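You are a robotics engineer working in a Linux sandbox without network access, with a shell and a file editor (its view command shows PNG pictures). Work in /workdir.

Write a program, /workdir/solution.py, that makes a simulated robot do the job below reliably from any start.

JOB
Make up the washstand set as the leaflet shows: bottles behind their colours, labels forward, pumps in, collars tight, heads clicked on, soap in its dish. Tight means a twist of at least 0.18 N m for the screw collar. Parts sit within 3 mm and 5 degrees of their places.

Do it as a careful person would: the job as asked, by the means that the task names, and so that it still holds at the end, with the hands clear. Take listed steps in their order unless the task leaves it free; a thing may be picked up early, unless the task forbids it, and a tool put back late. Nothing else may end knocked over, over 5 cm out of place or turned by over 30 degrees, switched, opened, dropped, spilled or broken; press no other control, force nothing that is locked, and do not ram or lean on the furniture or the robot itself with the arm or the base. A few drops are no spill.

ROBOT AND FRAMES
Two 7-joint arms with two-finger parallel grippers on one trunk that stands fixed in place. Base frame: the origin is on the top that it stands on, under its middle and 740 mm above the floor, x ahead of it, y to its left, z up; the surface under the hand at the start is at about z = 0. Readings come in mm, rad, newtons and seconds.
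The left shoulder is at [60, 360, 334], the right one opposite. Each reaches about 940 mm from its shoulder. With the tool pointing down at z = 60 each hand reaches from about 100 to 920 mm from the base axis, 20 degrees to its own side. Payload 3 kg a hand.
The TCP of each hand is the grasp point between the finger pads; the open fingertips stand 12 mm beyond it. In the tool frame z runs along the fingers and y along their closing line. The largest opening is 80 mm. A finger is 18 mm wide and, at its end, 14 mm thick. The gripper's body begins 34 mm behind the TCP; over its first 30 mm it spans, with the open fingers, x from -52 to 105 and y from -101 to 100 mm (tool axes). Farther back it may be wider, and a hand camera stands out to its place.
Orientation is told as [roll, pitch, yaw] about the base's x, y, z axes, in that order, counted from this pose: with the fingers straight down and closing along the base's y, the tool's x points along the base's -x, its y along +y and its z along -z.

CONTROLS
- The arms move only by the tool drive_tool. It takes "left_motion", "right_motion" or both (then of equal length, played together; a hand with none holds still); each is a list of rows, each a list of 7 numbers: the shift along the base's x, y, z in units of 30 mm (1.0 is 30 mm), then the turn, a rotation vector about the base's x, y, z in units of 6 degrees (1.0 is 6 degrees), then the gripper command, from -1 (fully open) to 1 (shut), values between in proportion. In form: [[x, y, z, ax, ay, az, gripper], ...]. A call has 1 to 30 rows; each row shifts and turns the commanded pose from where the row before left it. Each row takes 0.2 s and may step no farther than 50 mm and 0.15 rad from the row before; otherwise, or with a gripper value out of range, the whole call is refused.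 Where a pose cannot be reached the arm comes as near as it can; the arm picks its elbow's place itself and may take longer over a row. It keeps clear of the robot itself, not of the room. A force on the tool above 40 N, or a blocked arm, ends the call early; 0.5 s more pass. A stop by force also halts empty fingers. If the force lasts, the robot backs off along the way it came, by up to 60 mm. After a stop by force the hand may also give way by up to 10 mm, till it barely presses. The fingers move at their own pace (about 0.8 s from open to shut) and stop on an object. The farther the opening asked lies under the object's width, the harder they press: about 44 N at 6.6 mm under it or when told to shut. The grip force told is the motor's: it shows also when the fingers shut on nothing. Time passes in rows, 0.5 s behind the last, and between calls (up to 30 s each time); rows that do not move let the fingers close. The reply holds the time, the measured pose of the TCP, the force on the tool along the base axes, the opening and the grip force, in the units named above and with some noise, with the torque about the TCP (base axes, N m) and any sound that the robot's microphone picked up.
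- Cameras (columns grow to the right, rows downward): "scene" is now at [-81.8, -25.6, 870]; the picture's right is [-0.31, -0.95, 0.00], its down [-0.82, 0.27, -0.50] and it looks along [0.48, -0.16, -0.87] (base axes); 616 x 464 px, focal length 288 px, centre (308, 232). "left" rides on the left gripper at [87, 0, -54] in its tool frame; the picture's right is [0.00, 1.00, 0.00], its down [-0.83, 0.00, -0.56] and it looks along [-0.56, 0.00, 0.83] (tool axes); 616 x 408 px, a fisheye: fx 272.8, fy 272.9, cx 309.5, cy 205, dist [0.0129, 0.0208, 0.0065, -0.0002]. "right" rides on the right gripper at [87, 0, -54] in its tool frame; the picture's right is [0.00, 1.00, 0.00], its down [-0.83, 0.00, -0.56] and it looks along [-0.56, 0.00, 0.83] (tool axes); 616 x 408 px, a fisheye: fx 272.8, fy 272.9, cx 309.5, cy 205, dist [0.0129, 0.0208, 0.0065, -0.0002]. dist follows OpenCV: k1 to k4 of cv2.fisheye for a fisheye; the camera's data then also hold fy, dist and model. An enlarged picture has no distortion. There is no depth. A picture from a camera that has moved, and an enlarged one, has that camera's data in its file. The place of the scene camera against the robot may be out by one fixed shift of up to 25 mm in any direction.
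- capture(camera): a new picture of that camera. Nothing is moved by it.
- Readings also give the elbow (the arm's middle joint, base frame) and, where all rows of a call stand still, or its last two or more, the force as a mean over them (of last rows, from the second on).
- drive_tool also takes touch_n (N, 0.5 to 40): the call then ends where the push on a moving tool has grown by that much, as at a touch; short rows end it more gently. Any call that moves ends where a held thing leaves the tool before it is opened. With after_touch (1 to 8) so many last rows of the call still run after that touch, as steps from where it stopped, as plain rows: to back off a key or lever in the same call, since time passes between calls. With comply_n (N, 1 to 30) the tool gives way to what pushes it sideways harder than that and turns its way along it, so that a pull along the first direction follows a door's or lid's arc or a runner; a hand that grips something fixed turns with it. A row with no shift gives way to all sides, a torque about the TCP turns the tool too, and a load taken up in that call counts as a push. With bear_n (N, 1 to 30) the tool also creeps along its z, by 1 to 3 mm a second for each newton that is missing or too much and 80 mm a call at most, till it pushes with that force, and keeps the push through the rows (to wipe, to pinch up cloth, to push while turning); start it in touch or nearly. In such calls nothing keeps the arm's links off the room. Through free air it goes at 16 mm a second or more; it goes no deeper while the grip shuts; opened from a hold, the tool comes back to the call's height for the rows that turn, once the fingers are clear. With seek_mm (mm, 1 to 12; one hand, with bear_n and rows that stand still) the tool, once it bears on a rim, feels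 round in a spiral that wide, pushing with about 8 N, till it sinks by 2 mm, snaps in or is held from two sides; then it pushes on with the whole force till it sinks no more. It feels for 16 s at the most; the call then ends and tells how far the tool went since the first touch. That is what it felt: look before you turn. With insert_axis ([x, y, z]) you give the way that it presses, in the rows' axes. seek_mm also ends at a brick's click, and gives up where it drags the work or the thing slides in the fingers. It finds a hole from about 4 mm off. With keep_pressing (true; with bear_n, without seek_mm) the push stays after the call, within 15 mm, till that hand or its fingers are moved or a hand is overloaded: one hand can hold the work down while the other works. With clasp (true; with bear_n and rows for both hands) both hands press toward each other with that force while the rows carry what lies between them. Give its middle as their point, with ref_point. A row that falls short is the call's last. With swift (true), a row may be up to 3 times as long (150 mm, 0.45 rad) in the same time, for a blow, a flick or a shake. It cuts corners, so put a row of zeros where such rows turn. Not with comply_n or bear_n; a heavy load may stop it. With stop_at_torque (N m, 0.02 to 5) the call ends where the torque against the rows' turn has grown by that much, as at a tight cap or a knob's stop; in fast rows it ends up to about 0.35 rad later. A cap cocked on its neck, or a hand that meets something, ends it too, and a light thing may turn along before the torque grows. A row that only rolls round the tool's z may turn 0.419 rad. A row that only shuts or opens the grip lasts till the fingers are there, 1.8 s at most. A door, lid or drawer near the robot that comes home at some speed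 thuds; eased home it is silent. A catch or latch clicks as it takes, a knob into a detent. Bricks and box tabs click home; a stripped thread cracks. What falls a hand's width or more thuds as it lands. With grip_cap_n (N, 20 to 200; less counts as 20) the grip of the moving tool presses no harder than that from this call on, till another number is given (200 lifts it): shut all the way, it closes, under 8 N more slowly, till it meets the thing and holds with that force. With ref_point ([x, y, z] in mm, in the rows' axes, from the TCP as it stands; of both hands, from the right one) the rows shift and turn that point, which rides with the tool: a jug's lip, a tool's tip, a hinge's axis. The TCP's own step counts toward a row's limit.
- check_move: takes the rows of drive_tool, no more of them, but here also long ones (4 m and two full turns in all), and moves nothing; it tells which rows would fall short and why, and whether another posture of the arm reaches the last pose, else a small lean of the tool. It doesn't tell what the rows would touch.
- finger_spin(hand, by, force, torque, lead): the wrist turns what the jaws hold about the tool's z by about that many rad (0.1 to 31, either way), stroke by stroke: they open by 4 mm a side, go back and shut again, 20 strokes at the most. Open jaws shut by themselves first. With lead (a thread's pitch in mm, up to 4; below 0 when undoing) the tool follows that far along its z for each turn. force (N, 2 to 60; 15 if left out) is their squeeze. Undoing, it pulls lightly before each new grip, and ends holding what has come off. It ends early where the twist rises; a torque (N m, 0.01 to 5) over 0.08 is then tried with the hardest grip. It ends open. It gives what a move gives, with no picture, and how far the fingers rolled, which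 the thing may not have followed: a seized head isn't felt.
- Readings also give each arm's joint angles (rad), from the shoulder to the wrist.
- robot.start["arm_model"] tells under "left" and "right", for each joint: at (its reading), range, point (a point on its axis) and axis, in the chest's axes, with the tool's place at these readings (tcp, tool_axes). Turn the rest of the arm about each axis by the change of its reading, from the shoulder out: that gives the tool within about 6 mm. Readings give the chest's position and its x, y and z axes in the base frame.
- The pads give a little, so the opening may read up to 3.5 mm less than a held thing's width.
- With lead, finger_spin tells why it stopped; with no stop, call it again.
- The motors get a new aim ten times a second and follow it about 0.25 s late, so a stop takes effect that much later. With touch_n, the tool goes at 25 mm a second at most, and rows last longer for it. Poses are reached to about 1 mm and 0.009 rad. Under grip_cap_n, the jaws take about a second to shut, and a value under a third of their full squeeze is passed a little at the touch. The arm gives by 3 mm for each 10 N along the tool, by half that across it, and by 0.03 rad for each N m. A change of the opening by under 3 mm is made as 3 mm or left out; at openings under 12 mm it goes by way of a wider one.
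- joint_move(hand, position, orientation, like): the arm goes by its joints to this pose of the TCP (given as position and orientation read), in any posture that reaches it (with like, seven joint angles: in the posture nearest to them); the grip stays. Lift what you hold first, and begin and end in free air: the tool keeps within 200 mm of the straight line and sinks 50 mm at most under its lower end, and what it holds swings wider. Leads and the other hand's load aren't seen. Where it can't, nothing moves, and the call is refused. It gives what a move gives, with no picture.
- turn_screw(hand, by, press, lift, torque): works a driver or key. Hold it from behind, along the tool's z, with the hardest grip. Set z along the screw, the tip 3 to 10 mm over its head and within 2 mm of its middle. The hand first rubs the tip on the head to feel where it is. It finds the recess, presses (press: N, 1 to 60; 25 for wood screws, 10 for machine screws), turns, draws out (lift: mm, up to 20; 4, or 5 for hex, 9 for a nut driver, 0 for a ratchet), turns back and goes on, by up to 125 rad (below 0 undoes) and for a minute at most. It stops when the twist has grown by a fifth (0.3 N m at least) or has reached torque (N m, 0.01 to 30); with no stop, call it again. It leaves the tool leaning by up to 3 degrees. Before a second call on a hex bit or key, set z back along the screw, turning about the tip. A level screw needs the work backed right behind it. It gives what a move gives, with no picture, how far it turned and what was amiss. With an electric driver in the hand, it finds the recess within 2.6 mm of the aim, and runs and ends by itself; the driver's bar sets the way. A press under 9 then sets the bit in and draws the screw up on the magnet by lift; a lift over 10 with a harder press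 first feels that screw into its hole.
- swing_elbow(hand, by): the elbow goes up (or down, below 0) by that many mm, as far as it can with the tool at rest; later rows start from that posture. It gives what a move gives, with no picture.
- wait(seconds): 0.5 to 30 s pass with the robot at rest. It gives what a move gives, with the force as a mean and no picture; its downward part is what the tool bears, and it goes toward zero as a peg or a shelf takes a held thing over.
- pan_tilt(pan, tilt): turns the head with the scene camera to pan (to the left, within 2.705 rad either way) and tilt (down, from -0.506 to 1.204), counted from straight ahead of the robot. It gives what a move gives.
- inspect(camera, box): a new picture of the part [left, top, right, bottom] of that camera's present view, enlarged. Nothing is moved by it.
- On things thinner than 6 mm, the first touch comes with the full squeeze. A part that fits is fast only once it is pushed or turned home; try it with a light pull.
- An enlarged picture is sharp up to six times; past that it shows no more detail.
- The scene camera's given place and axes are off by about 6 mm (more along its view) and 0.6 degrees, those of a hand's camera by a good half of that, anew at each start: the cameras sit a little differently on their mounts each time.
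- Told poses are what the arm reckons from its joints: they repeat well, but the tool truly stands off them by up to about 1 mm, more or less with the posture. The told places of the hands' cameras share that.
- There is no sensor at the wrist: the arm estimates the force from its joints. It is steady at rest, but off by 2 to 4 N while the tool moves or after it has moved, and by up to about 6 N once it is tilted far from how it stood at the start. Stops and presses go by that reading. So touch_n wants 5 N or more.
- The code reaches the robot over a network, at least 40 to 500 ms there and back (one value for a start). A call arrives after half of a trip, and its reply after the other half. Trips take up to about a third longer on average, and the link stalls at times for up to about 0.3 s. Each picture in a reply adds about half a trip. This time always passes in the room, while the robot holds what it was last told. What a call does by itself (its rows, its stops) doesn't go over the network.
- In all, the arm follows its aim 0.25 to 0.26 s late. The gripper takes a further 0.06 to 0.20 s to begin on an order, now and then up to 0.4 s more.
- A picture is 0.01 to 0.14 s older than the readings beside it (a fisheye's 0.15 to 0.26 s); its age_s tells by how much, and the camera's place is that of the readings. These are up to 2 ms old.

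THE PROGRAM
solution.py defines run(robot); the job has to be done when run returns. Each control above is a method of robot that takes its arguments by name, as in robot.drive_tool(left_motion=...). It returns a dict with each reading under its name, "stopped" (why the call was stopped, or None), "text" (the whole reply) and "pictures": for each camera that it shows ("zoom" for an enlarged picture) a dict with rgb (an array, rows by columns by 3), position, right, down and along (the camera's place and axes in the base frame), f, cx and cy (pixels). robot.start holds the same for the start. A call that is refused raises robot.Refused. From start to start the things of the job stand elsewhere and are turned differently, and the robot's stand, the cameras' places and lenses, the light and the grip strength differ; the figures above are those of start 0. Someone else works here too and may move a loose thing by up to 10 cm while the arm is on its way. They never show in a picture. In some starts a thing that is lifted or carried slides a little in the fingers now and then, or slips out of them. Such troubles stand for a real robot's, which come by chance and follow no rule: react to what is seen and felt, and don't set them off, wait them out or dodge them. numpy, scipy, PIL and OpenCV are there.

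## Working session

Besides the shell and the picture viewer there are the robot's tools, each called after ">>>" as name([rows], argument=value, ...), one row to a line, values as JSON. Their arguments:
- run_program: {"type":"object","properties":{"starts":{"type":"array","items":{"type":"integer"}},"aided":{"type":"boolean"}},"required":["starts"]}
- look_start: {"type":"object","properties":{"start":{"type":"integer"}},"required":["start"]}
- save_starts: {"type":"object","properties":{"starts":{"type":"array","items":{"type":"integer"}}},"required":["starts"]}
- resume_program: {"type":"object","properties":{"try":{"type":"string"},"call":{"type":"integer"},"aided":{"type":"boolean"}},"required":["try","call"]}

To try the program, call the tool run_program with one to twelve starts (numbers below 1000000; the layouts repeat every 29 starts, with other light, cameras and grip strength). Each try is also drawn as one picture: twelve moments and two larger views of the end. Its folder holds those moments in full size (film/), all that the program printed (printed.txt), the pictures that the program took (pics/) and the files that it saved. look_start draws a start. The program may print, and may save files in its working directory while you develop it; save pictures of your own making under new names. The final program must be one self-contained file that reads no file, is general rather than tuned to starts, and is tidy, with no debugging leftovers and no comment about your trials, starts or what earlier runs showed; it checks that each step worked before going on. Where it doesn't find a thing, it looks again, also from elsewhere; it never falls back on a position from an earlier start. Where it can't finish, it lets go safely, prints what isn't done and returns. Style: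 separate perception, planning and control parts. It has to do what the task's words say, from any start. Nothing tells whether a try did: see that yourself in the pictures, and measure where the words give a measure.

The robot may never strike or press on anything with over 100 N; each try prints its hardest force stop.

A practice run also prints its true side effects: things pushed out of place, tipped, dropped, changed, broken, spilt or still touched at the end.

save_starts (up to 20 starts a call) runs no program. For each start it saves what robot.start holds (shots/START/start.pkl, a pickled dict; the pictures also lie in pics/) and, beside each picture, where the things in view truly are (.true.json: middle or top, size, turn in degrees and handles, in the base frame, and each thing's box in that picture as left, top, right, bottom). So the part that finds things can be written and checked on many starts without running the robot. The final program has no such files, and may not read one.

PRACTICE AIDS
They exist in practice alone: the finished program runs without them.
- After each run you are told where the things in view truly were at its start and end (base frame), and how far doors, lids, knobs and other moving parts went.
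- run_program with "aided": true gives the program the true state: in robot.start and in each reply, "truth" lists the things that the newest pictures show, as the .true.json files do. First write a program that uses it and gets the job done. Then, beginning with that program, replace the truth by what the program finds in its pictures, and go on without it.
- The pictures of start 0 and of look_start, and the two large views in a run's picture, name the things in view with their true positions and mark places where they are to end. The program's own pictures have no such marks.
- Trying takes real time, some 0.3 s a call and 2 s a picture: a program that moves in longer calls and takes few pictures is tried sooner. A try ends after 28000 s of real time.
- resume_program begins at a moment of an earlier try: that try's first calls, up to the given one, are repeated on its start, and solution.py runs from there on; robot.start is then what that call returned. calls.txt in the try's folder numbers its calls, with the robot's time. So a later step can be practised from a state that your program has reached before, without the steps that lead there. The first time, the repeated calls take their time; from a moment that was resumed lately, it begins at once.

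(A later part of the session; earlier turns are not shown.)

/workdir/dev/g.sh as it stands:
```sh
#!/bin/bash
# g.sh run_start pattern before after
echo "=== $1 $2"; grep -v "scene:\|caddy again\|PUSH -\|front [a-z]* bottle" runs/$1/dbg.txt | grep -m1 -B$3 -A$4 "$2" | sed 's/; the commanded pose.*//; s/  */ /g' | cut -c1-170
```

```bash
cd /workdir; dev/g.sh 032_start62 "a spout does not" 8 22 | grep -v "lean [a-z]* bottle"; dev/g.sh 032_start71 "the caddy is not where it was" 9 24| grep -v "lean [a-z]* bottle"; dev/g.sh 032_start66 "did not get down" 5 3; dev/g.sh 030_start44 "did not get down" 3 12 | grep -v "lean [a-z]* bottle"
```

```text
=== 032_start62 a spout does not
[684] width 61.6 62 19.2
[693] held soap score 0.98 sharp 1.0 seen 1.0 slip [-1.3 -0.57 0.32] 0.8 |err [ 0.6 -0.7 -0.3] yaw -0.4 tilt 0.9/0
[693] host caddy score 0.91 sharp 0.91 seen 0.31 moved [ 0.86 -0.99 0.07] |err [ 0.7 -1.6 0.3] yaw -0.0 tilt 0.1/0
[697] touch at -0.2
[700] host caddy score 0.86 sharp 0.86 seen 0.32 moved [-0.53 1.34 -0.16] |err [ 0.2 -0.2 0.1] yaw -0.6 tilt 0.1/0
[700] check soap score 0.98 sharp 0.99 seen 0.63 shift [ 0.37 -1.97 -0.11] tilt 0.3 spin 0.7 |err [ 0.6 -1.2 0.1] yaw 0.1 tilt 0.3/0
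[705] check head score 0.71 sharp 0.97 seen 1.0 shift [ 0.37 -0.28 -0.18] tilt 0.3 spin 0.7 |err [-0.4 -1.5 -0.2] yaw 0.9 tilt 0.3/1
[707] check head score 0.76 sharp 0.73 seen 1.0 shift [-1.84 0.5 0.11] tilt 0.1 spin -3.8 |err [-1.4 -0.6 0.2] yaw -4.2 tilt 0.1/0
[707] TROUBLE a spout does not point to the front
[734] check head score 0.88 sharp 0.96 seen 1.0 shift [ 1.22 -1.44 0.01] tilt 0.2 spin 3.7 |err [-0.7 -1.1 0. ] yaw 0.1 tilt 0.2/0
[734] TROUBLE the spout does not point to the front
[762] check head score 0.92 sharp 0.99 seen 1.0 shift [ 0.45 0.7 -0.12] tilt 1.5 spin 0.2 |err [ 0.6 -0.7 0.2] yaw -0.4 tilt 1.5/0
[765] check head score 0.84 sharp 0.99 seen 1.0 shift [-0.45 1.16 -0.52] tilt 1.0 spin -0.8 |err [-0.4 -0.5 -0.6] yaw 0.1 tilt 1.0/0
[767] check head score 0.8 sharp 0.95 seen 1.0 shift [-0.99 -0.51 -0.1 ] tilt 0.5 spin -0.7 |err [-0.3 -0.9 -0.2] yaw -1.1 tilt 0.5/0
[769] check head score 0.77 sharp 0.93 seen 1.0 shift [-0.5 0.72 -0.35] tilt 0.2 spin -0.5 |err [-1. -0.3 -0.4] yaw -0.6 tilt 0.2/0
[771] host caddy score 0.8 sharp 0.86 seen 0.23 moved [ 0.64 -0.08 -0.02] |err [ 0.8 -0.3 0.1] yaw -0.2 tilt 0.1/0
[771] check soap score 1.0 sharp 1.0 seen 0.54 shift [ 0.73 -1.46 0.47] tilt 0.6 spin 0.4 |err [ 1.2 -0.9 0.7] yaw 0.2 tilt 0.6/0
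=== 032_start71 the caddy is not where it was
[842] REFUSED joint_move it found no way there; nothing moved
[844] REFUSED joint_move it found no way there; nothing moved
[850] held soap score 0.98 sharp 1.0 seen 0.86 slip [-0.15 3.6 -8.6 ] 4.8 |err [0.8 0.1 1. ] yaw 0.2 tilt 5.0/4
[850] host caddy score 0.91 sharp 0.95 seen 0.24 moved [ 0.08 0.07 -0.02] |err [-0.1 0.3 0.1] yaw 0.3 tilt 0.1/0
[852] held soap score 0.98 sharp 1.0 seen 0.86 slip [ 0.2 0.74 -0.48] 0.4 |err [ 0.8 -0.3 0.4] yaw 0.2 tilt 0.4/1
[852] host caddy score 0.87 sharp 0.98 seen 0.22 moved [-0.02 -0.38 -0.07] |err [-0.1 -0. -0. ] yaw 0.2 tilt 0.2/0
[855] touch at -0.1
[858] host caddy score 0.53 sharp 0.6 seen 0.22 moved [ 0.52 0.77 -0.04] |err [ 0.4 0.7 -0. ] yaw -0.2 tilt 0.2/0
[858] host caddy score 0.53 sharp 0.6 seen 0.22 moved [ 0.52 0.77 -0.04] |err [ 0.4 0.7 -0. ] yaw -0.2 tilt 0.2/0
[858] TROUBLE the caddy is not where it was
[883] == soap cost 25.1 lean 27 t 1888.2 
[887] take soap score 0.99 sharp 1.0 seen 0.74 moved 1.1 |err [0.3 0.2 0.8] yaw 0.3 tilt 0.0/0
[889] TROUBLE the hand did not get down to the soap
[910] == soap cost 39.9 lean 2 t 1932.3 DETOUR CRAMPED
[912] take soap score 1.0 sharp 1.0 seen 1.0 moved 0.8 |err [ 0.8 -0.1 0.9] yaw 0.3 tilt 0.0/0
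[916] take soap score 1.0 sharp 1.0 seen 0.66 moved 0.8 |err [ 0.9 -0.2 0.5] yaw 0.4 tilt 0.0/0
[919] width 61.8 62 17.5
[925] held soap score 1.0 sharp 1.0 seen 0.88 slip [-0.43 0.56 0.27] 0.6 |err [ 0.1 -0.4 -0.1] yaw 0.1 tilt 0.7/0
[927] aside soap [280. 24. 0.] 0
[929] touch at 0.5
[931] == soap cost 20.8 lean 3 t 1983.8 
[934] take soap score 1.0 sharp 1.0 seen 1.0 moved 2.5 |err [0.2 0.6 0.2] yaw -0.3 tilt 0.1/0
[938] width 61.8 62 17.4
[944] held soap score 0.98 sharp 1.0 seen 0.87 slip [-0.16 -0.05 -0.31] 0.2 |err [ 0.9 -0.1 0.4] yaw 0.2 tilt 0.3/0
[944] host caddy score 0.87 sharp 0.95 seen 0.23 moved [-0.15 -0.08 0.09] |err [-0.3 -0.1 0.1] yaw 0.3 tilt 0.2/0
[947] touch at 0.1
[950] host caddy score 0.64 sharp 0.66 seen 0.24 moved [ 0.14 0.06 -0.14] |err [-0.2 -0.1 -0.1] yaw 0.4 tilt 0.2/0
[950] check soap score 0.99 sharp 0.99 seen 0.67 shift [-1.27 0.11 0.19] tilt 0.6 spin -0.0 |err [0.7 0.1 0.3] yaw 0.3 tilt 0.6/0
=== 032_start66 did not get down
[79] touch at 0.7
[82] check purple bottle score 0.99 sharp 0.99 seen 0.82 shift [-0.4 0.56 0.75] tilt 0.6 spin 0.6 |err [0.3 0.1 0.4] yaw -0.1 tilt 0.6/0
[82] == green bottle cost 12.4 lean 10 t 132.6 
[94] take green bottle score 0.9 sharp 0.85 seen 1.0 moved 4.8 |err [ 0.1 0.5 -0.2] yaw 0.8 tilt 0.1/0
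[96] drive_tool: right hand out of reach, approached as far as the arm can: row 9 (row 9: the arm would meet the robot's body; short by 4.0 mm and 0.0 rad)
[96] TROUBLE the hand did not get down to the green bottle
[117] pumps [0.97, 0.99, 0.98]
[120] lean purple bottle 0.92 1 0.92 1
[120] == green bottle cost 12.2 lean 10 t 183.2 
=== 030_start44 did not get down
[611] == soap cost 17.4 lean 10 t 1159.6 
[618] take soap score 0.98 sharp 0.99 seen 1.0 moved 1.6 |err [-0.2 0.1 0.6] yaw 0.4 tilt 0.1/0
[620] drive_tool: the right forearm leant on something, up to 41 N | hardest press of base, trunk or arm so far: 38 N | stopped in row 11 (right hand): the arm was blocke
[620] TROUBLE the hand did not get down to the soap
[621] drive_tool: hardest press of base, trunk or arm so far: 38 N
[622] joint_move: hardest press of base, trunk or arm so far: 38 N
[623] joint_move: hardest press of base, trunk or arm so far: 38 N
[624] joint_move: hardest press of base, trunk or arm so far: 38 N
[625] joint_move: hardest press of base, trunk or arm so far: 38 N
[626] joint_move: hardest press of base, trunk or arm so far: 38 N
[627] joint_move: hardest press of base, trunk or arm so far: 38 N
[628] drive_tool: hardest press of base, trunk or arm so far: 38 N
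[630] joint_move: hardest press of base, trunk or arm so far: 38 N
[632] joint_move: hardest press of base, trunk or arm so far: 38 N
[634] joint_move: hardest press of base, trunk or arm so far: 38 N
[636] joint_move: hardest press of base, trunk or arm so far: 38 N
```

```bash
cd /workdir; ls; wc -l src/*; ls runs | tail -30
```

```text
dev
mont.py
pics
runs
shots
solution.py
src
src_v1
src_v2
src_v3
start0
tmp
   193 src/p1_shapes.py
   163 src/p1b_models.py
   286 src/p2_see.py
   312 src/p3_find.py
   592 src/p4_plan.py
   227 src/p5_control.py
   733 src/p6_job.py
  2506 total
029_start35
029_start37
029_start39
029_start41
029_start43
030_start32
030_start36
030_start38
030_start40
030_start42
030_start44
030_start45
030_start46
030_start47
030_start48
030_start63
030_start72
031_start36
031_start58
031_start61
032_start59
032_start62
032_start64
032_start66
032_start67
032_start69
032_start70
032_start71
032_start73
032_start75
```

```bash
cd /workdir; cat src/p5_control.py
```

```text
# ======================================================================================
# Control
# ======================================================================================

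TWIST = 0.33                 # N m: well over the asked twist, as the arm only estimates it
SHORT_STROKE = 32 * DEG      # in a longer one, a collar that no longer turns could roll out from between the pads


def told_pose(reading, hand):
    rotation = Rotation.from_euler('xyz', reading[hand + '_orientation']).as_matrix() @ TOOL_DOWN
    return make_pose(reading[hand + '_position'], rotation)


def rows_between(start, goal, step, opening):
    """drive_tool's rows for a straight move in steps of at most so many mm."""
    shift = goal[:3, 3] - start[:3, 3]
    twist = rotation_vector(goal[:3, :3] @ start[:3, :3].T)
    count = int(max(1, np.ceil(np.linalg.norm(shift) / step), np.ceil(np.linalg.norm(twist) / 0.13)))
    grip = np.clip(1 - opening / 40, -1, 1)
    return [[float(value) for value in (*shift / count / 30, *twist / count / (6 * DEG), grip)]] * count


def park_left_arm(robot):
    """Lifts the left hand straight up, then draws it in high above the work. Tells where it ends."""
    start = told_pose(robot.start, 'left')
    lifted, parked = start.copy(), start.copy()
    lifted[2, 3] = max(start[2, 3], 420)
    parked[:3, 3] = LEFT_SHOULDER + 350 * unit((start[:3, 3] - LEFT_SHOULDER) * (1, 1, 0)) + 366 * UP
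    rows = rows_between(start, lifted, 35, 80) + rows_between(lifted, parked, 35, 80)
    for first in range(0, len(rows), 30):
        reply = robot.drive_tool(left_motion=rows[first:first + 30])
    return make_pose(reply['left_position'])


class Arm:
    """Moves the right arm, takes pictures with its camera and keeps the newest readings."""

    def __init__(self, robot, calibration):
        self.robot, self.calibration = robot, calibration
        self.reading = dict(robot.start)
        self.lens = {key: value for key, value in robot.start['pictures']['right'].items() if key != 'rgb'}
        self.aim = self.tool         # the commanded pose
        self.opening = 80.0          # the commanded opening
        self.snaps = 0               # so many have been heard

    @property
    def tool(self):
        return told_pose(self.reading, 'right')

    @property
    def joints(self):
        return np.array(self.reading['right_joint angles'])

    @property
    def width(self):
        return self.reading['right_grip_width']

    def call(self, control, **arguments):
        try:
            reply = getattr(self.robot, control)(**arguments)
        except self.robot.Refused as refusal:
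            raise Trouble(f'{control} was refused: {refusal}') from None
        self.reading.update(reply)
        self.snaps += 'snap' in reply['text']
        return reply

    def trace(self, poses, step=35, **options):
        """Moves the tool through the poses in straight lines. Tells whether it got through with no stop."""
        legs = list(zip([self.aim, *poses], [*poses, poses[-1]]))
        rows = [row for start, goal in legs for row in rows_between(start, goal, step, self.opening)]
        for first in range(0, len(rows), 30):
            reply = self.call('drive_tool', right_motion=rows[first:first + 30], **options)
            if reply['stopped']:
                self.aim = self.tool
                if ('force on the tool' if 'touch_n' in options else 'torque grew') not in reply['stopped']:
                    raise Trouble(f'the move was stopped: {reply["stopped"]}')
                return False
        self.aim = poses[-1]
        return True

    def glide(self, goal, step=35):
        """Moves the tool in a straight line through free air."""
        self.trace([goal], step)
        if distances(self.tool, goal) > 12:
            self.aim = self.tool
            raise Trouble('the arm fell short')

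    def feel(self, goal, step=3, force=7):
        """Moves the tool slowly in a straight line. Tells whether it touched something on the way."""
        return not self.trace([goal], step, touch_n=force)

    def settle(self, goal):
        """Glides to a pose and takes out what the arm then stands off it."""
        self.glide(goal)
        miss = goal[:3, 3] - self.tool[:3, 3]
        if np.linalg.norm(miss[:2]) > 0.5:
            self.glide(shifted(goal, miss))

    def grip(self, opening, **options):
        """Sets the fingers. Once they have let go of something, the commanded pose is taken from the readings."""
        held, self.opening = self.opening == 0, opening
        self.call('drive_tool', right_motion=rows_between(self.aim, self.aim, 1, opening), **options)
        if held and opening:
            self.aim = self.tool

    def swing(self, joints):
        """Goes by the joints to a posture. If the robot finds no way for that, the tool is led along the same path."""
        path = arm_frames(np.linspace(self.joints, joints, 7))[0][1:]
        goal = path[-1]
        orientation = Rotation.from_matrix(goal[:3, :3] @ TOOL_DOWN).as_euler('xyz')
        try:
            stopped = self.call('joint_move', hand='right', position=goal[:3, 3].tolist(),
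                                orientation=orientation.tolist(), like=joints.tolist())['stopped']
        except Trouble:
            stopped = not self.trace(list(path), step=20)
        self.aim = goal
        if stopped or distances(self.tool, goal) > 12:
            self.aim = self.tool
            raise Trouble(f'the arm was stopped: {stopped}') if stopped else NoWay('the arm fell short')

    def follow(self, route):
        """Swings through the postures of a route, in pieces so short that the tool's path stays known.

        If the arm falls short, it goes back the way it came.
        """
        passed = []
        try:
            for start, goal in zip(route, route[1:]):
                ends = arm_frames(np.linspace(start, goal, 3))[0][:, :3, 3]
                bulge = np.linalg.norm(ends[1] - (ends[0] + ends[2]) / 2)
                if abs(goal - start).max() > 0.004:
                    for joints in np.linspace(start, goal, 2 + int(np.sqrt(bulge / 35)))[1:]:
                        passed.append(self.joints)
                        self.swing(joints)
        except NoWay:
            for joints in reversed(passed):
                self.swing(joints)
            raise

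    def as_picture(self, data):
        return Picture(data, self.calibration, (self.tool, hand_screens(self.width)))

    def capture(self):
        return self.as_picture(self.call('capture', camera='right')['pictures']['right'])

    def zoom(self, points, margin):
        """An enlarged picture of the points, with so many mm around them."""
        camera = self.tool @ CAMERA_IN_TOOL @ self.calibration.mount
        local = place(inverse(camera), points)
        pixels = to_pixels(self.lens, local)
        middle = (pixels.min(0) + pixels.max(0)) / 2
        half = np.ptp(pixels, axis=0).max() / 2 + margin * self.lens['f'] / np.linalg.norm(local, axis=1).min()
        half = np.clip(half, 40, 200)
        middle = np.clip(middle, half, np.array([616, 408]) - half)
        box_ = [int(value) for value in (*middle - half, *middle + half)]
        return self.as_picture(self.call('inspect', camera='right', box=box_)['pictures']['zoom'])


def screw_down(arm, tight, locate, grasp, angle, height, ease):
    """Turns a collar clockwise stroke by stroke, from a height above its tight pose.

    The open fingers are round the collar before and after. The squeeze is so light that they slip before the
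    thread comes to harm. As the bottle wanders in its pocket, locate tells that pose anew now and then.
    With ease, the collar is first turned back by a stroke. Tells whether the twist, which is only estimated,
    has ended several strokes in a row, and whether the thread's whole length was turned.
    """
    def hand(above, turned):
        return raised(tight, above) @ flat_pose(0, 0, 0, -turned) @ grasp

    def arc(start, end, step=0.125):
        return np.linspace(start, end, 2 + int(abs(end - start) / step))[1:]

    if ease:
        arm.trace([hand(height, turned) for turned in arc(0, angle)])
        arm.grip(0, grip_cap_n=42)
        arm.trace([hand(height, turned) for turned in arc(angle, 0)])
        arm.grip(44)
    loose, thread = (2 * np.pi * min(height + more, COLLAR_LOOSE - COLLAR_TIGHT - 0.2) / THREAD_PITCH + ease * angle
                     for more in (-0.6, 1.3))
    total = stops = 0
    for count in itertools.count(1):
        span = min(angle, max(SHORT_STROKE, 0 if stops else loose - total))
        turns = np.r_[0, arc(0, span, 2 * DEG if stops else 0.125)]
        heights = np.maximum(0, height - THREAD_PITCH * turns / (2 * np.pi))
        arm.grip(0, grip_cap_n=np.interp(total - thread, (2 * np.pi, 5 * np.pi), (27, 42)))
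        if not 28 < arm.width < 35:
            raise (Gone if arm.width < 26 else Trouble)('the grip missed the collar')
        through = arm.trace([hand(*pair) for pair in zip(heights[1:], turns[1:])], stop_at_torque=TWIST)
        turned = wrap(heading_of(hand(0, 0)) - heading_of(arm.tool))
        height, total = np.interp(turned, turns, heights), total + max(turned, 5 * DEG)
        stops = 0 if through else stops + 1
        dbg_stroke(arm, tight, total, turned, through, hand(height, turned))
        arm.grip(44)
        if stops >= (3 if total > thread else 7) or total > thread + 7 * np.pi:
            return stops >= 3, total > thread
        arm.trace([hand(height, back) for back in arc(turned, 0)])
        if count % 2 == 0:
            tight = locate(height)
            arm.settle(hand(height, 0))


def push_home(arm):
    """Pushes the held head down ever harder till a step after its snap, and takes the load off again.

    The arm gives aside under the load, which would cock the head, so each step takes that out. If the robot
    stops the slow push, quick ones follow along the same line.
    """
    def ease():
        if not arm.reading['stopped']:
            arm.trace([raised(start, arm.tool[2, 3] - start[2, 3])], step=4)
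    start, deepest, snaps = arm.tool, arm.aim, arm.snaps
    with suppress(Trouble):
        last = False
        while not last and start[2, 3] - deepest[2, 3] < 28:
            last = arm.snaps > snaps
            deepest = shifted(arm.aim, (start - arm.tool)[:3, 3] * (1, 1, 0) - 2 * UP)
            arm.trace([deepest, deepest])
            dbg_push(arm, start, deepest)
    for step in (3, 5):
        if arm.snaps == snaps:
            ease()
            with suppress(Trouble):
                arm.trace([shifted(start, 1.3 * (deepest - start)[:3, 3])], step)
            dbg_push(arm, start, deepest)
    ease()
```

```bash
cd /workdir; sed -n 1,380p src/p6_job.py
```

```text
# ======================================================================================
# The job
# ======================================================================================

TRIES = 4                    # of one step, before all is looked over anew
MISHAPS = 16                 # so often the work is taken up again


class Scout:
    """Moves the camera about and finds the things."""

    def __init__(self, robot):
        self.calibration = Calibration()
        self.arm = Arm(robot, self.calibration)
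        self.scene = Scene()
        self.scene.add('left hand', PARKED_HAND, park_left_arm(robot))
        self.caddy = self.colours = None
        self.held = self.grasp = None        # the part in the fingers, and the tool's pose in that part's frame
        self.sweeps = 0
        self.empty_spots = []                # (colour, spot) for each spot that was examined in vain
        self.trail = []                      # the postures by which the arm came to where it is

    @property
    def load(self):
        return self.held and (self.grasp, self.held.shape.boxes)

    def route_to(self, goal):
        """A route to a posture. If none starts from here, the empty hand first goes back the way it came."""
        arm, obstacles = self.arm, Obstacles(self.scene, self.held)
        try:
            return plan_route(obstacles, arm.joints, goal, arm.width, self.load)
        except NoWay:
            if self.held or not self.trail or abs(self.trail[-1] - arm.joints).max() > 0.1:
                raise
        return self.trail[:0:-1] + plan_route(obstacles, self.trail[0], goal, arm.width)

    def travel(self, tool, opening=None):
        """Takes the hand to a pose, round or over what is in the way, and sets empty fingers to an opening."""
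        arm = self.arm
        joints, strain = postures(tool[None])
        if opening is not None and opening < arm.opening:
            arm.grip(opening)
        try:
            if np.isinf(strain[0]):
                raise NoWay('a pose is out of reach')
            route = self.route_to(joints[0])
            arm.follow(route)
            self.trail = route
        except Trouble:
            self.scene.barred.append(tool)
            raise
        if opening is not None and opening > arm.opening:
            arm.grip(opening)

    def look_at(self, points, margin, **wishes):
        for _ in range(2):
            with suppress(NoWay):
                self.travel(plan_view(self.scene, self.arm.joints, points, **wishes), 80)
                return self.arm.zoom(points, margin)
        raise NoWay('the arm gets to no place to look from')

    def sweep(self):
        """Wide pictures of the whole table, each time from other places."""
        pictures, tools = [], survey_poses(self.sweeps)
        self.sweeps += 1
        for tool in np.array(tools)[np.isfinite(Obstacles(self.scene).costs(np.array(tools), 80, least=15))]:
            with suppress(Trouble):
                self.travel(tool, 80)
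                pictures.append(self.arm.capture())
        if len(pictures) < 3:
            raise Trouble('the table cannot be looked over')
        return pictures

    def survey(self):
        """Looks over the table, forgets what is no longer in its place and searches for what is missing."""
        scene, first = self.scene, self.colours is None
        wide = self.sweep()
        if first:
            self.find_fixtures(wide)
        else:
            self.follow_caddy(wide)
            scene.things = [thing for thing in scene.things
                            if not thing.kind or thing.seated or is_there(wide, thing)]
        if scene.missing(INSERTS, 'pale'):
            with suppress(Trouble):
                self.find_pumps()
        for kinds in ([BOTTLES], [SOAPS], [COLLARS, HEADS], [INSERTS]):
            for colour in kinds[0].colours:
                self.find_parts(wide, colour, kinds)
        if scene.bare is None:
            scene.bare = find_bare_table(wide, [thing for thing in scene.things if thing.kind or thing.colour])
        dbg_scene(self)

    def find_fixtures(self, wide):
        """Finds the leaflet, the caddy and the stand, calibrates the camera and reads the caddy's colours."""
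        scene = self.scene
        self.calibration.wood = wood_tints(wide)
        scene.things = [thing for thing in scene.things if not thing.colour]
        found = []
        for name, shape, find in (('leaflet', LEAFLET, find_leaflet), ('caddy', CADDY, find_caddy),
                                  ('stand', STAND, find_stand)):
            score, pose = find(wide, scene.screens())
            dbg(name, round(score, 2))
            if score < 0.5:
                raise Trouble(f'the {name} was not found')
            found.append(scene.add(name, shape, pose, 'pale'))
        leaflet, self.caddy, scene.stand = found
        wall = scene.add('wall', WALL, leaflet.pose, 'pale')
        close = self.measure_caddy(wide, mount_slack=(4, 4, 4, 0.008, 0.008, 0.008))
        leaflet.pose = wall.pose = fit_pose(wide, LEAFLET, 'pale', leaflet.pose, ON_TABLE,
                                            scene.screens(leaflet, wall), COARSE[2:] + FINE[:2]).pose
        self.colours = mark_colours(close, self.caddy)

    def measure_caddy(self, wide, mount_slack=None):
        """Looks at the caddy from all sides and fits its pose, with the camera's mount if that is given slack."""
        caddy, close = self.caddy, []
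        for side in (170, 80, -10, -100):
            with suppress(Trouble):
                close.append(self.look_at(caddy.corners, 0, distance=250, leans=(0, 12),
                                          heading=azimuth_of(caddy.middle) + side * DEG))
        fit = fit_pose(close + wide, CADDY, 'pale', caddy.pose, (30, 30, 0.3, 0.002, 0.002, 0.3),
                       self.scene.screens(caddy), COARSE[1:] + FINE, mount_slack=mount_slack)
        dbg('calibrated', fit.sharp, self.calibration.mount[:3, 3], rotation_vector(self.calibration.mount[:3, :3]) / DEG)
        if fit.sharp < 0.6 or len(close) < 2:
            raise Trouble('the caddy is not where it seemed to be')
        self.shift_caddy(flat_pose(*fit.pose[:2, 3], 0, yaw_of(fit.pose)))
        return close

    def shift_caddy(self, pose):
        """Notes a new pose for the caddy and for all that sits in it."""
        move = pose @ inverse(self.caddy.pose)
        for thing in self.scene.things:
            if thing.seated or thing is self.caddy:
                thing.pose = move @ thing.pose

    def follow_caddy(self, wide):
        """Makes sure that the caddy is still in its place, or else finds it again."""
        caddy, scene = self.caddy, self.scene
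        fit = fit_pose(wide, CADDY, 'pale', caddy.pose, ON_TABLE, scene.screens(caddy), COARSE[2:] + FINE[:2])
        dbg('caddy again', round(fit.sharp, 2), round(distances(fit.pose, caddy.pose), 1))
        if fit.sharp < 0.5:
            score, pose = find_caddy(wide, scene.screens(caddy, *(thing for thing in scene.things if thing.kind)))
            if score < 0.3:
                raise Trouble('the caddy was not found')
            self.shift_caddy(pose)
        if fit.sharp < 0.5 or distances(fit.pose, caddy.pose) > 7:
            self.measure_caddy(wide)

    def find_pumps(self):
        """Fits the pumps in their stand, and the stand to them."""
        scene, holes = self.scene, self.scene.holes()
        picture = self.look_at(np.array([hole[:3, 3] + 15 * UP for hole in holes]), 35, lowest=220)
        scene.things = scene.others(*(pump for pump in scene.loose(INSERTS) if pump.upright))
        fits = [fit_pose([picture], INSERT, 'pale', hole, resting_slack(INSERTS, hole, 0.3), scene.screens())
                for hole in holes]
        dbg('pumps', [round(float(fit.score), 2) for fit in fits])
        pumps = [scene.add_part(INSERTS, 'pale', fit.pose) for fit in fits if fit.score > SURE]
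        if len(pumps) == 3:
            row = np.array([pump.pose[:2, 3] for pump in pumps])
            scene.stand.pose = flat_pose(*row.mean(0), 0, np.arctan2(*(row[2] - row[0])[::-1]))

    def find_parts(self, wide, colour, kinds):
        """Examines the spots of a colour in the wide pictures, new ones first, till these kinds are all found."""
        scene = self.scene

        def missing():
            return sum(max(0, scene.missing(kind, colour)) for kind in kinds)

        def misses(spot):
            return sum(sought == colour and np.linalg.norm(spot - other) < 25 for sought, other in self.empty_spots)
        for height, radius in kinds[0].spots:
            spots = find_spots(wide, colour, height, radius, scene.fixed()) if missing() else []
            spots = sorted((spot for spot in spots if not scene.part_at(spot)), key=misses)
            for spot in spots[:missing() + min(2 + self.sweeps, 7)]:
                if missing() and not scene.part_at(spot):
                    with suppress(Trouble):
                        self.examine(spot, radius, colour, kinds, SURE if misses(spot) > 1 else CLEAR)
                    if not scene.part_at(spot):
                        self.empty_spots.append((colour, spot))

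    def examine(self, spot, radius, colour, kinds, least=SURE):
        """Looks closely at a spot and notes the missing part that is there. A fallen one is seen from two sides."""
        scene, height = self.scene, spot[2]
        points, margin = spot + box_corners(box(radius, radius, height)), 70 if INSERTS in kinds else 35
        pictures = [self.look_at(points, margin)]
        spot = next((point for point in find_spots(pictures, colour, height, radius, scene.things)
                     if np.linalg.norm(point - spot) < 1.5 * radius), spot)
        kind, fit = identify(pictures, kinds, colour, spot, level_at(spot, self.caddy), scene.screens())
        if fit.certain and tilt_of(fit.pose) > 20 * DEG:
            with suppress(Trouble):
                pictures.append(self.look_at(points, margin, heading=heading_of(self.arm.tool) + np.pi / 2))
                kind, fit = identify(pictures, kinds, colour, spot, level_at(spot, self.caddy), scene.screens())
        dbg('spot', colour, 0, spot, kind and kind.name, round(fit.score, 2), round(fit.sharp, 2), round(fit.seen, 2), kind and round(tilt_of(fit.pose) / DEG), kind and vs_truth(Thing(f'{colour} bottle' if kind is BOTTLES else kind.name, kind.shape, fit.pose, colour, kind), fit.pose))
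        if fit.certain and fit.score > least and scene.missing(kind, colour) > 0:
            part = scene.add_part(kind, colour, fit.pose)
            if kind is BOTTLES:
                self.find_label(part, pictures)

    def look_at_sides(self, bottles, sides):
        patches = [side_patch(bottle, side) for bottle in bottles for side in sides]
        points = np.vstack([points[::5] for points, _ in patches])
        normals = np.repeat([normal for _, normal in patches], len(points) // len(patches), 0)
        return self.look_at(points, 60, distance=240, leans=(-25, -12, 0, 50), normals=normals)

    def find_label(self, bottle, pictures):
        """Looks round a standing bottle till its label is found, and makes that side the front of its frame."""
        bottle.front_known = False
        with suppress(Trouble):
            while bottle.upright:
                signs = label_signs(pictures, bottle, self.scene.screens(bottle))
                side = label_side(signs)
                dbg('label', signs, side)
                if side is not None:
                    bottle.pose, bottle.front_known = bottle.pose @ flat_pose(0, 0, 0, side * np.pi / 2), True
                if side is not None or len(pictures) > TRIES:
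                    return
                open_sides = np.flatnonzero(~(signs < 0.25))
                pictures.append(self.look_at_sides([bottle], open_sides if len(open_sides) else range(4)))


@dataclass
class Seat:
    """Where a part goes: a place in the frame of its host, met from above."""
    host: Thing
    position: np.ndarray
    facing: Thing                # the thing that gives the direction
    rise: float                  # the part hangs clear this far above its goal
    catch: float                 # a part that stops higher than this above the goal has missed it
    marks: np.ndarray            # points of the host that the camera needs to see
    hosts: list                  # the things that the fingers work close to
    sources: list                # the things that may hold the part beforehand
    slant: float = 0.0           # the way up from the goal leans to the front by this much

    def goal(self):
        return flat_pose(*place(self.host.pose, self.position), yaw_of(self.facing.pose))

    def way(self):
        return UP - self.slant * self.facing.pose[:3, 1]

    def over(self, grasp):
        """The tool's pose when the part hangs clear of its goal."""
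        return shifted(self.goal() @ grasp, self.rise * self.way())

    def landmarks(self):
        return place(self.host.pose, self.marks)

    def refit(self, picture, scene):
        """Fits the host anew. If it stands out too little for that, it follows a thing that it is joined to."""
        for least, thing in [(0.5, self.host)] + [(0, thing) for thing in self.hosts[::-1] or [self.host]]:
            slack = (3, 3, 0.3, 0.003, 0.003, 1e-4 if thing.kind in (INSERTS, COLLARS) else 0.02)
            fit = fit_pose([picture], thing.shape, thing.colour, thing.pose, slack, scene.screens(thing),
                           COARSE[3:] + FINE)
            dbg('host', thing.name, 'score', round(fit.score, 2), 'sharp', round(fit.sharp, 2), 'seen', round(fit.seen, 2), 'moved', (fit.pose - thing.pose)[:3, 3], vs_truth(thing, fit.pose))
            if fit.sharp > 0.6 and fit.score > least:
                self.host.pose = shifted(self.host.pose, (fit.pose - thing.pose)[:3, 3] * (1, 1, 0))
                thing.pose = fit.pose
                return
        raise Trouble(f'the {self.host.name} is not where it was')


class Worker(Scout):
    """Takes parts up and puts them down."""

    def forget(self, *parts):
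        self.scene.things = self.scene.others(*parts)

    def reach_for(self, planner):
        """Takes the hand to above the grasp of the cheapest plan that the arm finds a way to. Tells that plan."""
        for _ in range(TRIES):
            plan = min(planner(), key=lambda plan: plan.cost, default=None)
            if plan is None:
                break
            dbg('==', plan.part.name, 'cost', round(plan.cost, 1), 'lean', round(180 - tilt_of(plan.pick) / DEG), 't', self.arm.reading['t'], '' if plan.direct else 'DETOUR', 'CRAMPED' * plan.cramped)
            with suppress(NoWay):
                if plan.cramped:
                    self.confirm(plan.part, self.look_at(plan.part.corners, 15))
                self.travel(raised(plan.part.pose @ plan.pick, plan.hover), min(80, plan.width + PICK_PLAY))
                return plan
        raise Trouble('a part cannot be gripped where it is')

    def confirm(self, part, picture):
        """Fits a loose part anew. It has to be about where it was; if it isn't seen, it is forgotten."""
        fit, before = fit_resting(picture, part, self.scene.screens(part)), copy.copy(part)
        dbg('take', part.name, 'score', round(fit.score, 2), 'sharp', round(fit.sharp, 2), 'seen', round(fit.seen, 2), 'moved', round(distances(fit.pose, part.pose), 1), vs_truth(part, fit.pose))
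        part.pose = fit.pose
        moved = angle_between(part.pose, before.pose) > 12 * DEG or np.linalg.norm(part.middle - before.middle) > 8
        seen = fit.score > LIKELY and fit.sharp > (0.85 if moved else 0.6)
        if not seen or moved and part.kind is BOTTLES:
            self.forget(part)
        if moved or not seen:
            raise Trouble(f'the {part.name} is not where it was')

    def descend(self, tool, part):
        """Lowers the open fingers round a part. A pose that they don't get to is shunned from then on."""
        with suppress(Trouble):
            touched = self.arm.feel(tool, step=5, force=8)
            if distances(self.arm.tool, tool) < (4 if touched else 6):
                return
        self.scene.barred.append(tool)
        raise Trouble(f'the hand did not get down to the {part.name}')

    def take(self, plan):
        """Looks at a part from above its grasp, grips it and lifts it. A fallen part is gripped gently, low down."""
        arm, part = self.arm, plan.part
        self.confirm(part, arm.zoom(part.corners, 15))
        tool = part.pose @ plan.pick
        arm.settle(raised(tool, plan.hover))
        self.descend(raised(arm.aim, -plan.hover), part)
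        if table_gaps(tool[None], finger_boxes(arm.width))[0] < 2 and arm.feel(raised(arm.aim, -4), step=1.5):
            arm.glide(raised(arm.aim, 0.8))
        arm.grip(0, grip_cap_n=part.kind.squeeze if part.upright else min(part.kind.squeeze, 26))
        dbg('width', arm.width, plan.width, arm.reading['right_grip_force'])
        if not -4 < arm.width - plan.width < 2.5:
            self.forget(part)
            raise Trouble(f'the grip missed the {part.name}')
        self.held, self.grasp = part, plan.put
        lifted = raised(arm.aim, plan.lift)
        arm.trace([raised(arm.aim, min(16, plan.lift))], step=4)
        arm.glide(lifted, step=12)

    def see_load(self, also=(), least=LIKELY):
        """Sees how the load sits in the fingers. Tells the picture, which shows some more points too, or None."""
        arm, part = self.arm, self.held
        if arm.width < 3:
            raise Trouble(f'the {part.name} has left the fingers')
        part.pose = arm.tool @ inverse(self.grasp)
        picture = arm.zoom(np.vstack([part.corners, *also]), 8)
        fit = fit_held(picture, part, self.grasp, self.scene.screens(part))
        dbg('held', part.name, 'score', round(fit.score, 2), 'sharp', round(fit.sharp, 2), 'seen', round(fit.seen, 2), 'slip', (inverse(part.pose) @ fit.pose)[:3, 3], round(angle_between(fit.pose, part.pose) / DEG, 1), vs_truth(part, fit.pose))
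        if fit.score < least:
            return None
        part.pose, self.grasp = fit.pose, inverse(fit.pose) @ arm.tool
        return picture

    def bring(self, tool):
        """Takes the loaded hand to a pose; straight there if that is near."""
        if distances(self.arm.tool, tool) > 90:
            self.travel(tool)
        else:
            self.arm.glide(tool, step=12)

    def aim_load(self, seat):
        """Sees how the load sits in the fingers and where its seat is, till it hangs right above that.

        If the load stands out too little from what is behind it, the hand turns for another look.
        """
        arm, scene, poor = self.arm, self.scene, []
        for _ in range(TRIES + 1):
            over, obstacles = seat.over(self.grasp), Obstacles(scene, self.held, seat.hosts, seat.way())
            self.bring(peep_pose(obstacles, over, arm.width, self.load, seat.landmarks(), poor))
            picture = self.see_load(seat.landmarks(), SURE if len(poor) < 3 else LIKELY)
            if not picture:
                poor.append(arm.aim)
                continue
            seat.refit(picture, scene)
            if np.isinf(obstacles.costs((seat.goal() @ self.grasp)[None], arm.width, (0, seat.rise), -1.5)[0]):
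                raise Trouble(f'the {self.held.name} sits badly in the fingers')
            if distances(seat.over(self.grasp), over) < 10:
                arm.settle(seat.over(self.grasp))
                return
        raise Trouble(f'the {self.held.name} is not seen at rest in the fingers')

    def lower(self, rise, way=UP):
        """Lowers the load from so far above its goal till it touches. Tells how far above the goal it then is."""
        arm = self.arm
        bottom = shifted(arm.aim, -(rise + 4) * way)
        if not (rise > 40 and arm.feel(shifted(bottom, 30 * way), step=5)):
            arm.feel(bottom, step=2.5)
        return arm.tool[2, 3] - bottom[2, 3] - 4

    def grope(self, rise, catch, way=UP):
        """Lowers the load into a hole. If it stops above catch, it is lifted and tried a little aside, all round."""
        arm = self.arm
        height = self.lower(rise, way)
        over, rise = raised(arm.aim, 4), height + 4
        for angle in heading_of(over) + np.array((0, 180, 60, 240, 120, 300)) * DEG:
            dbg('touch at', round(height, 1))
            if height < catch:
```

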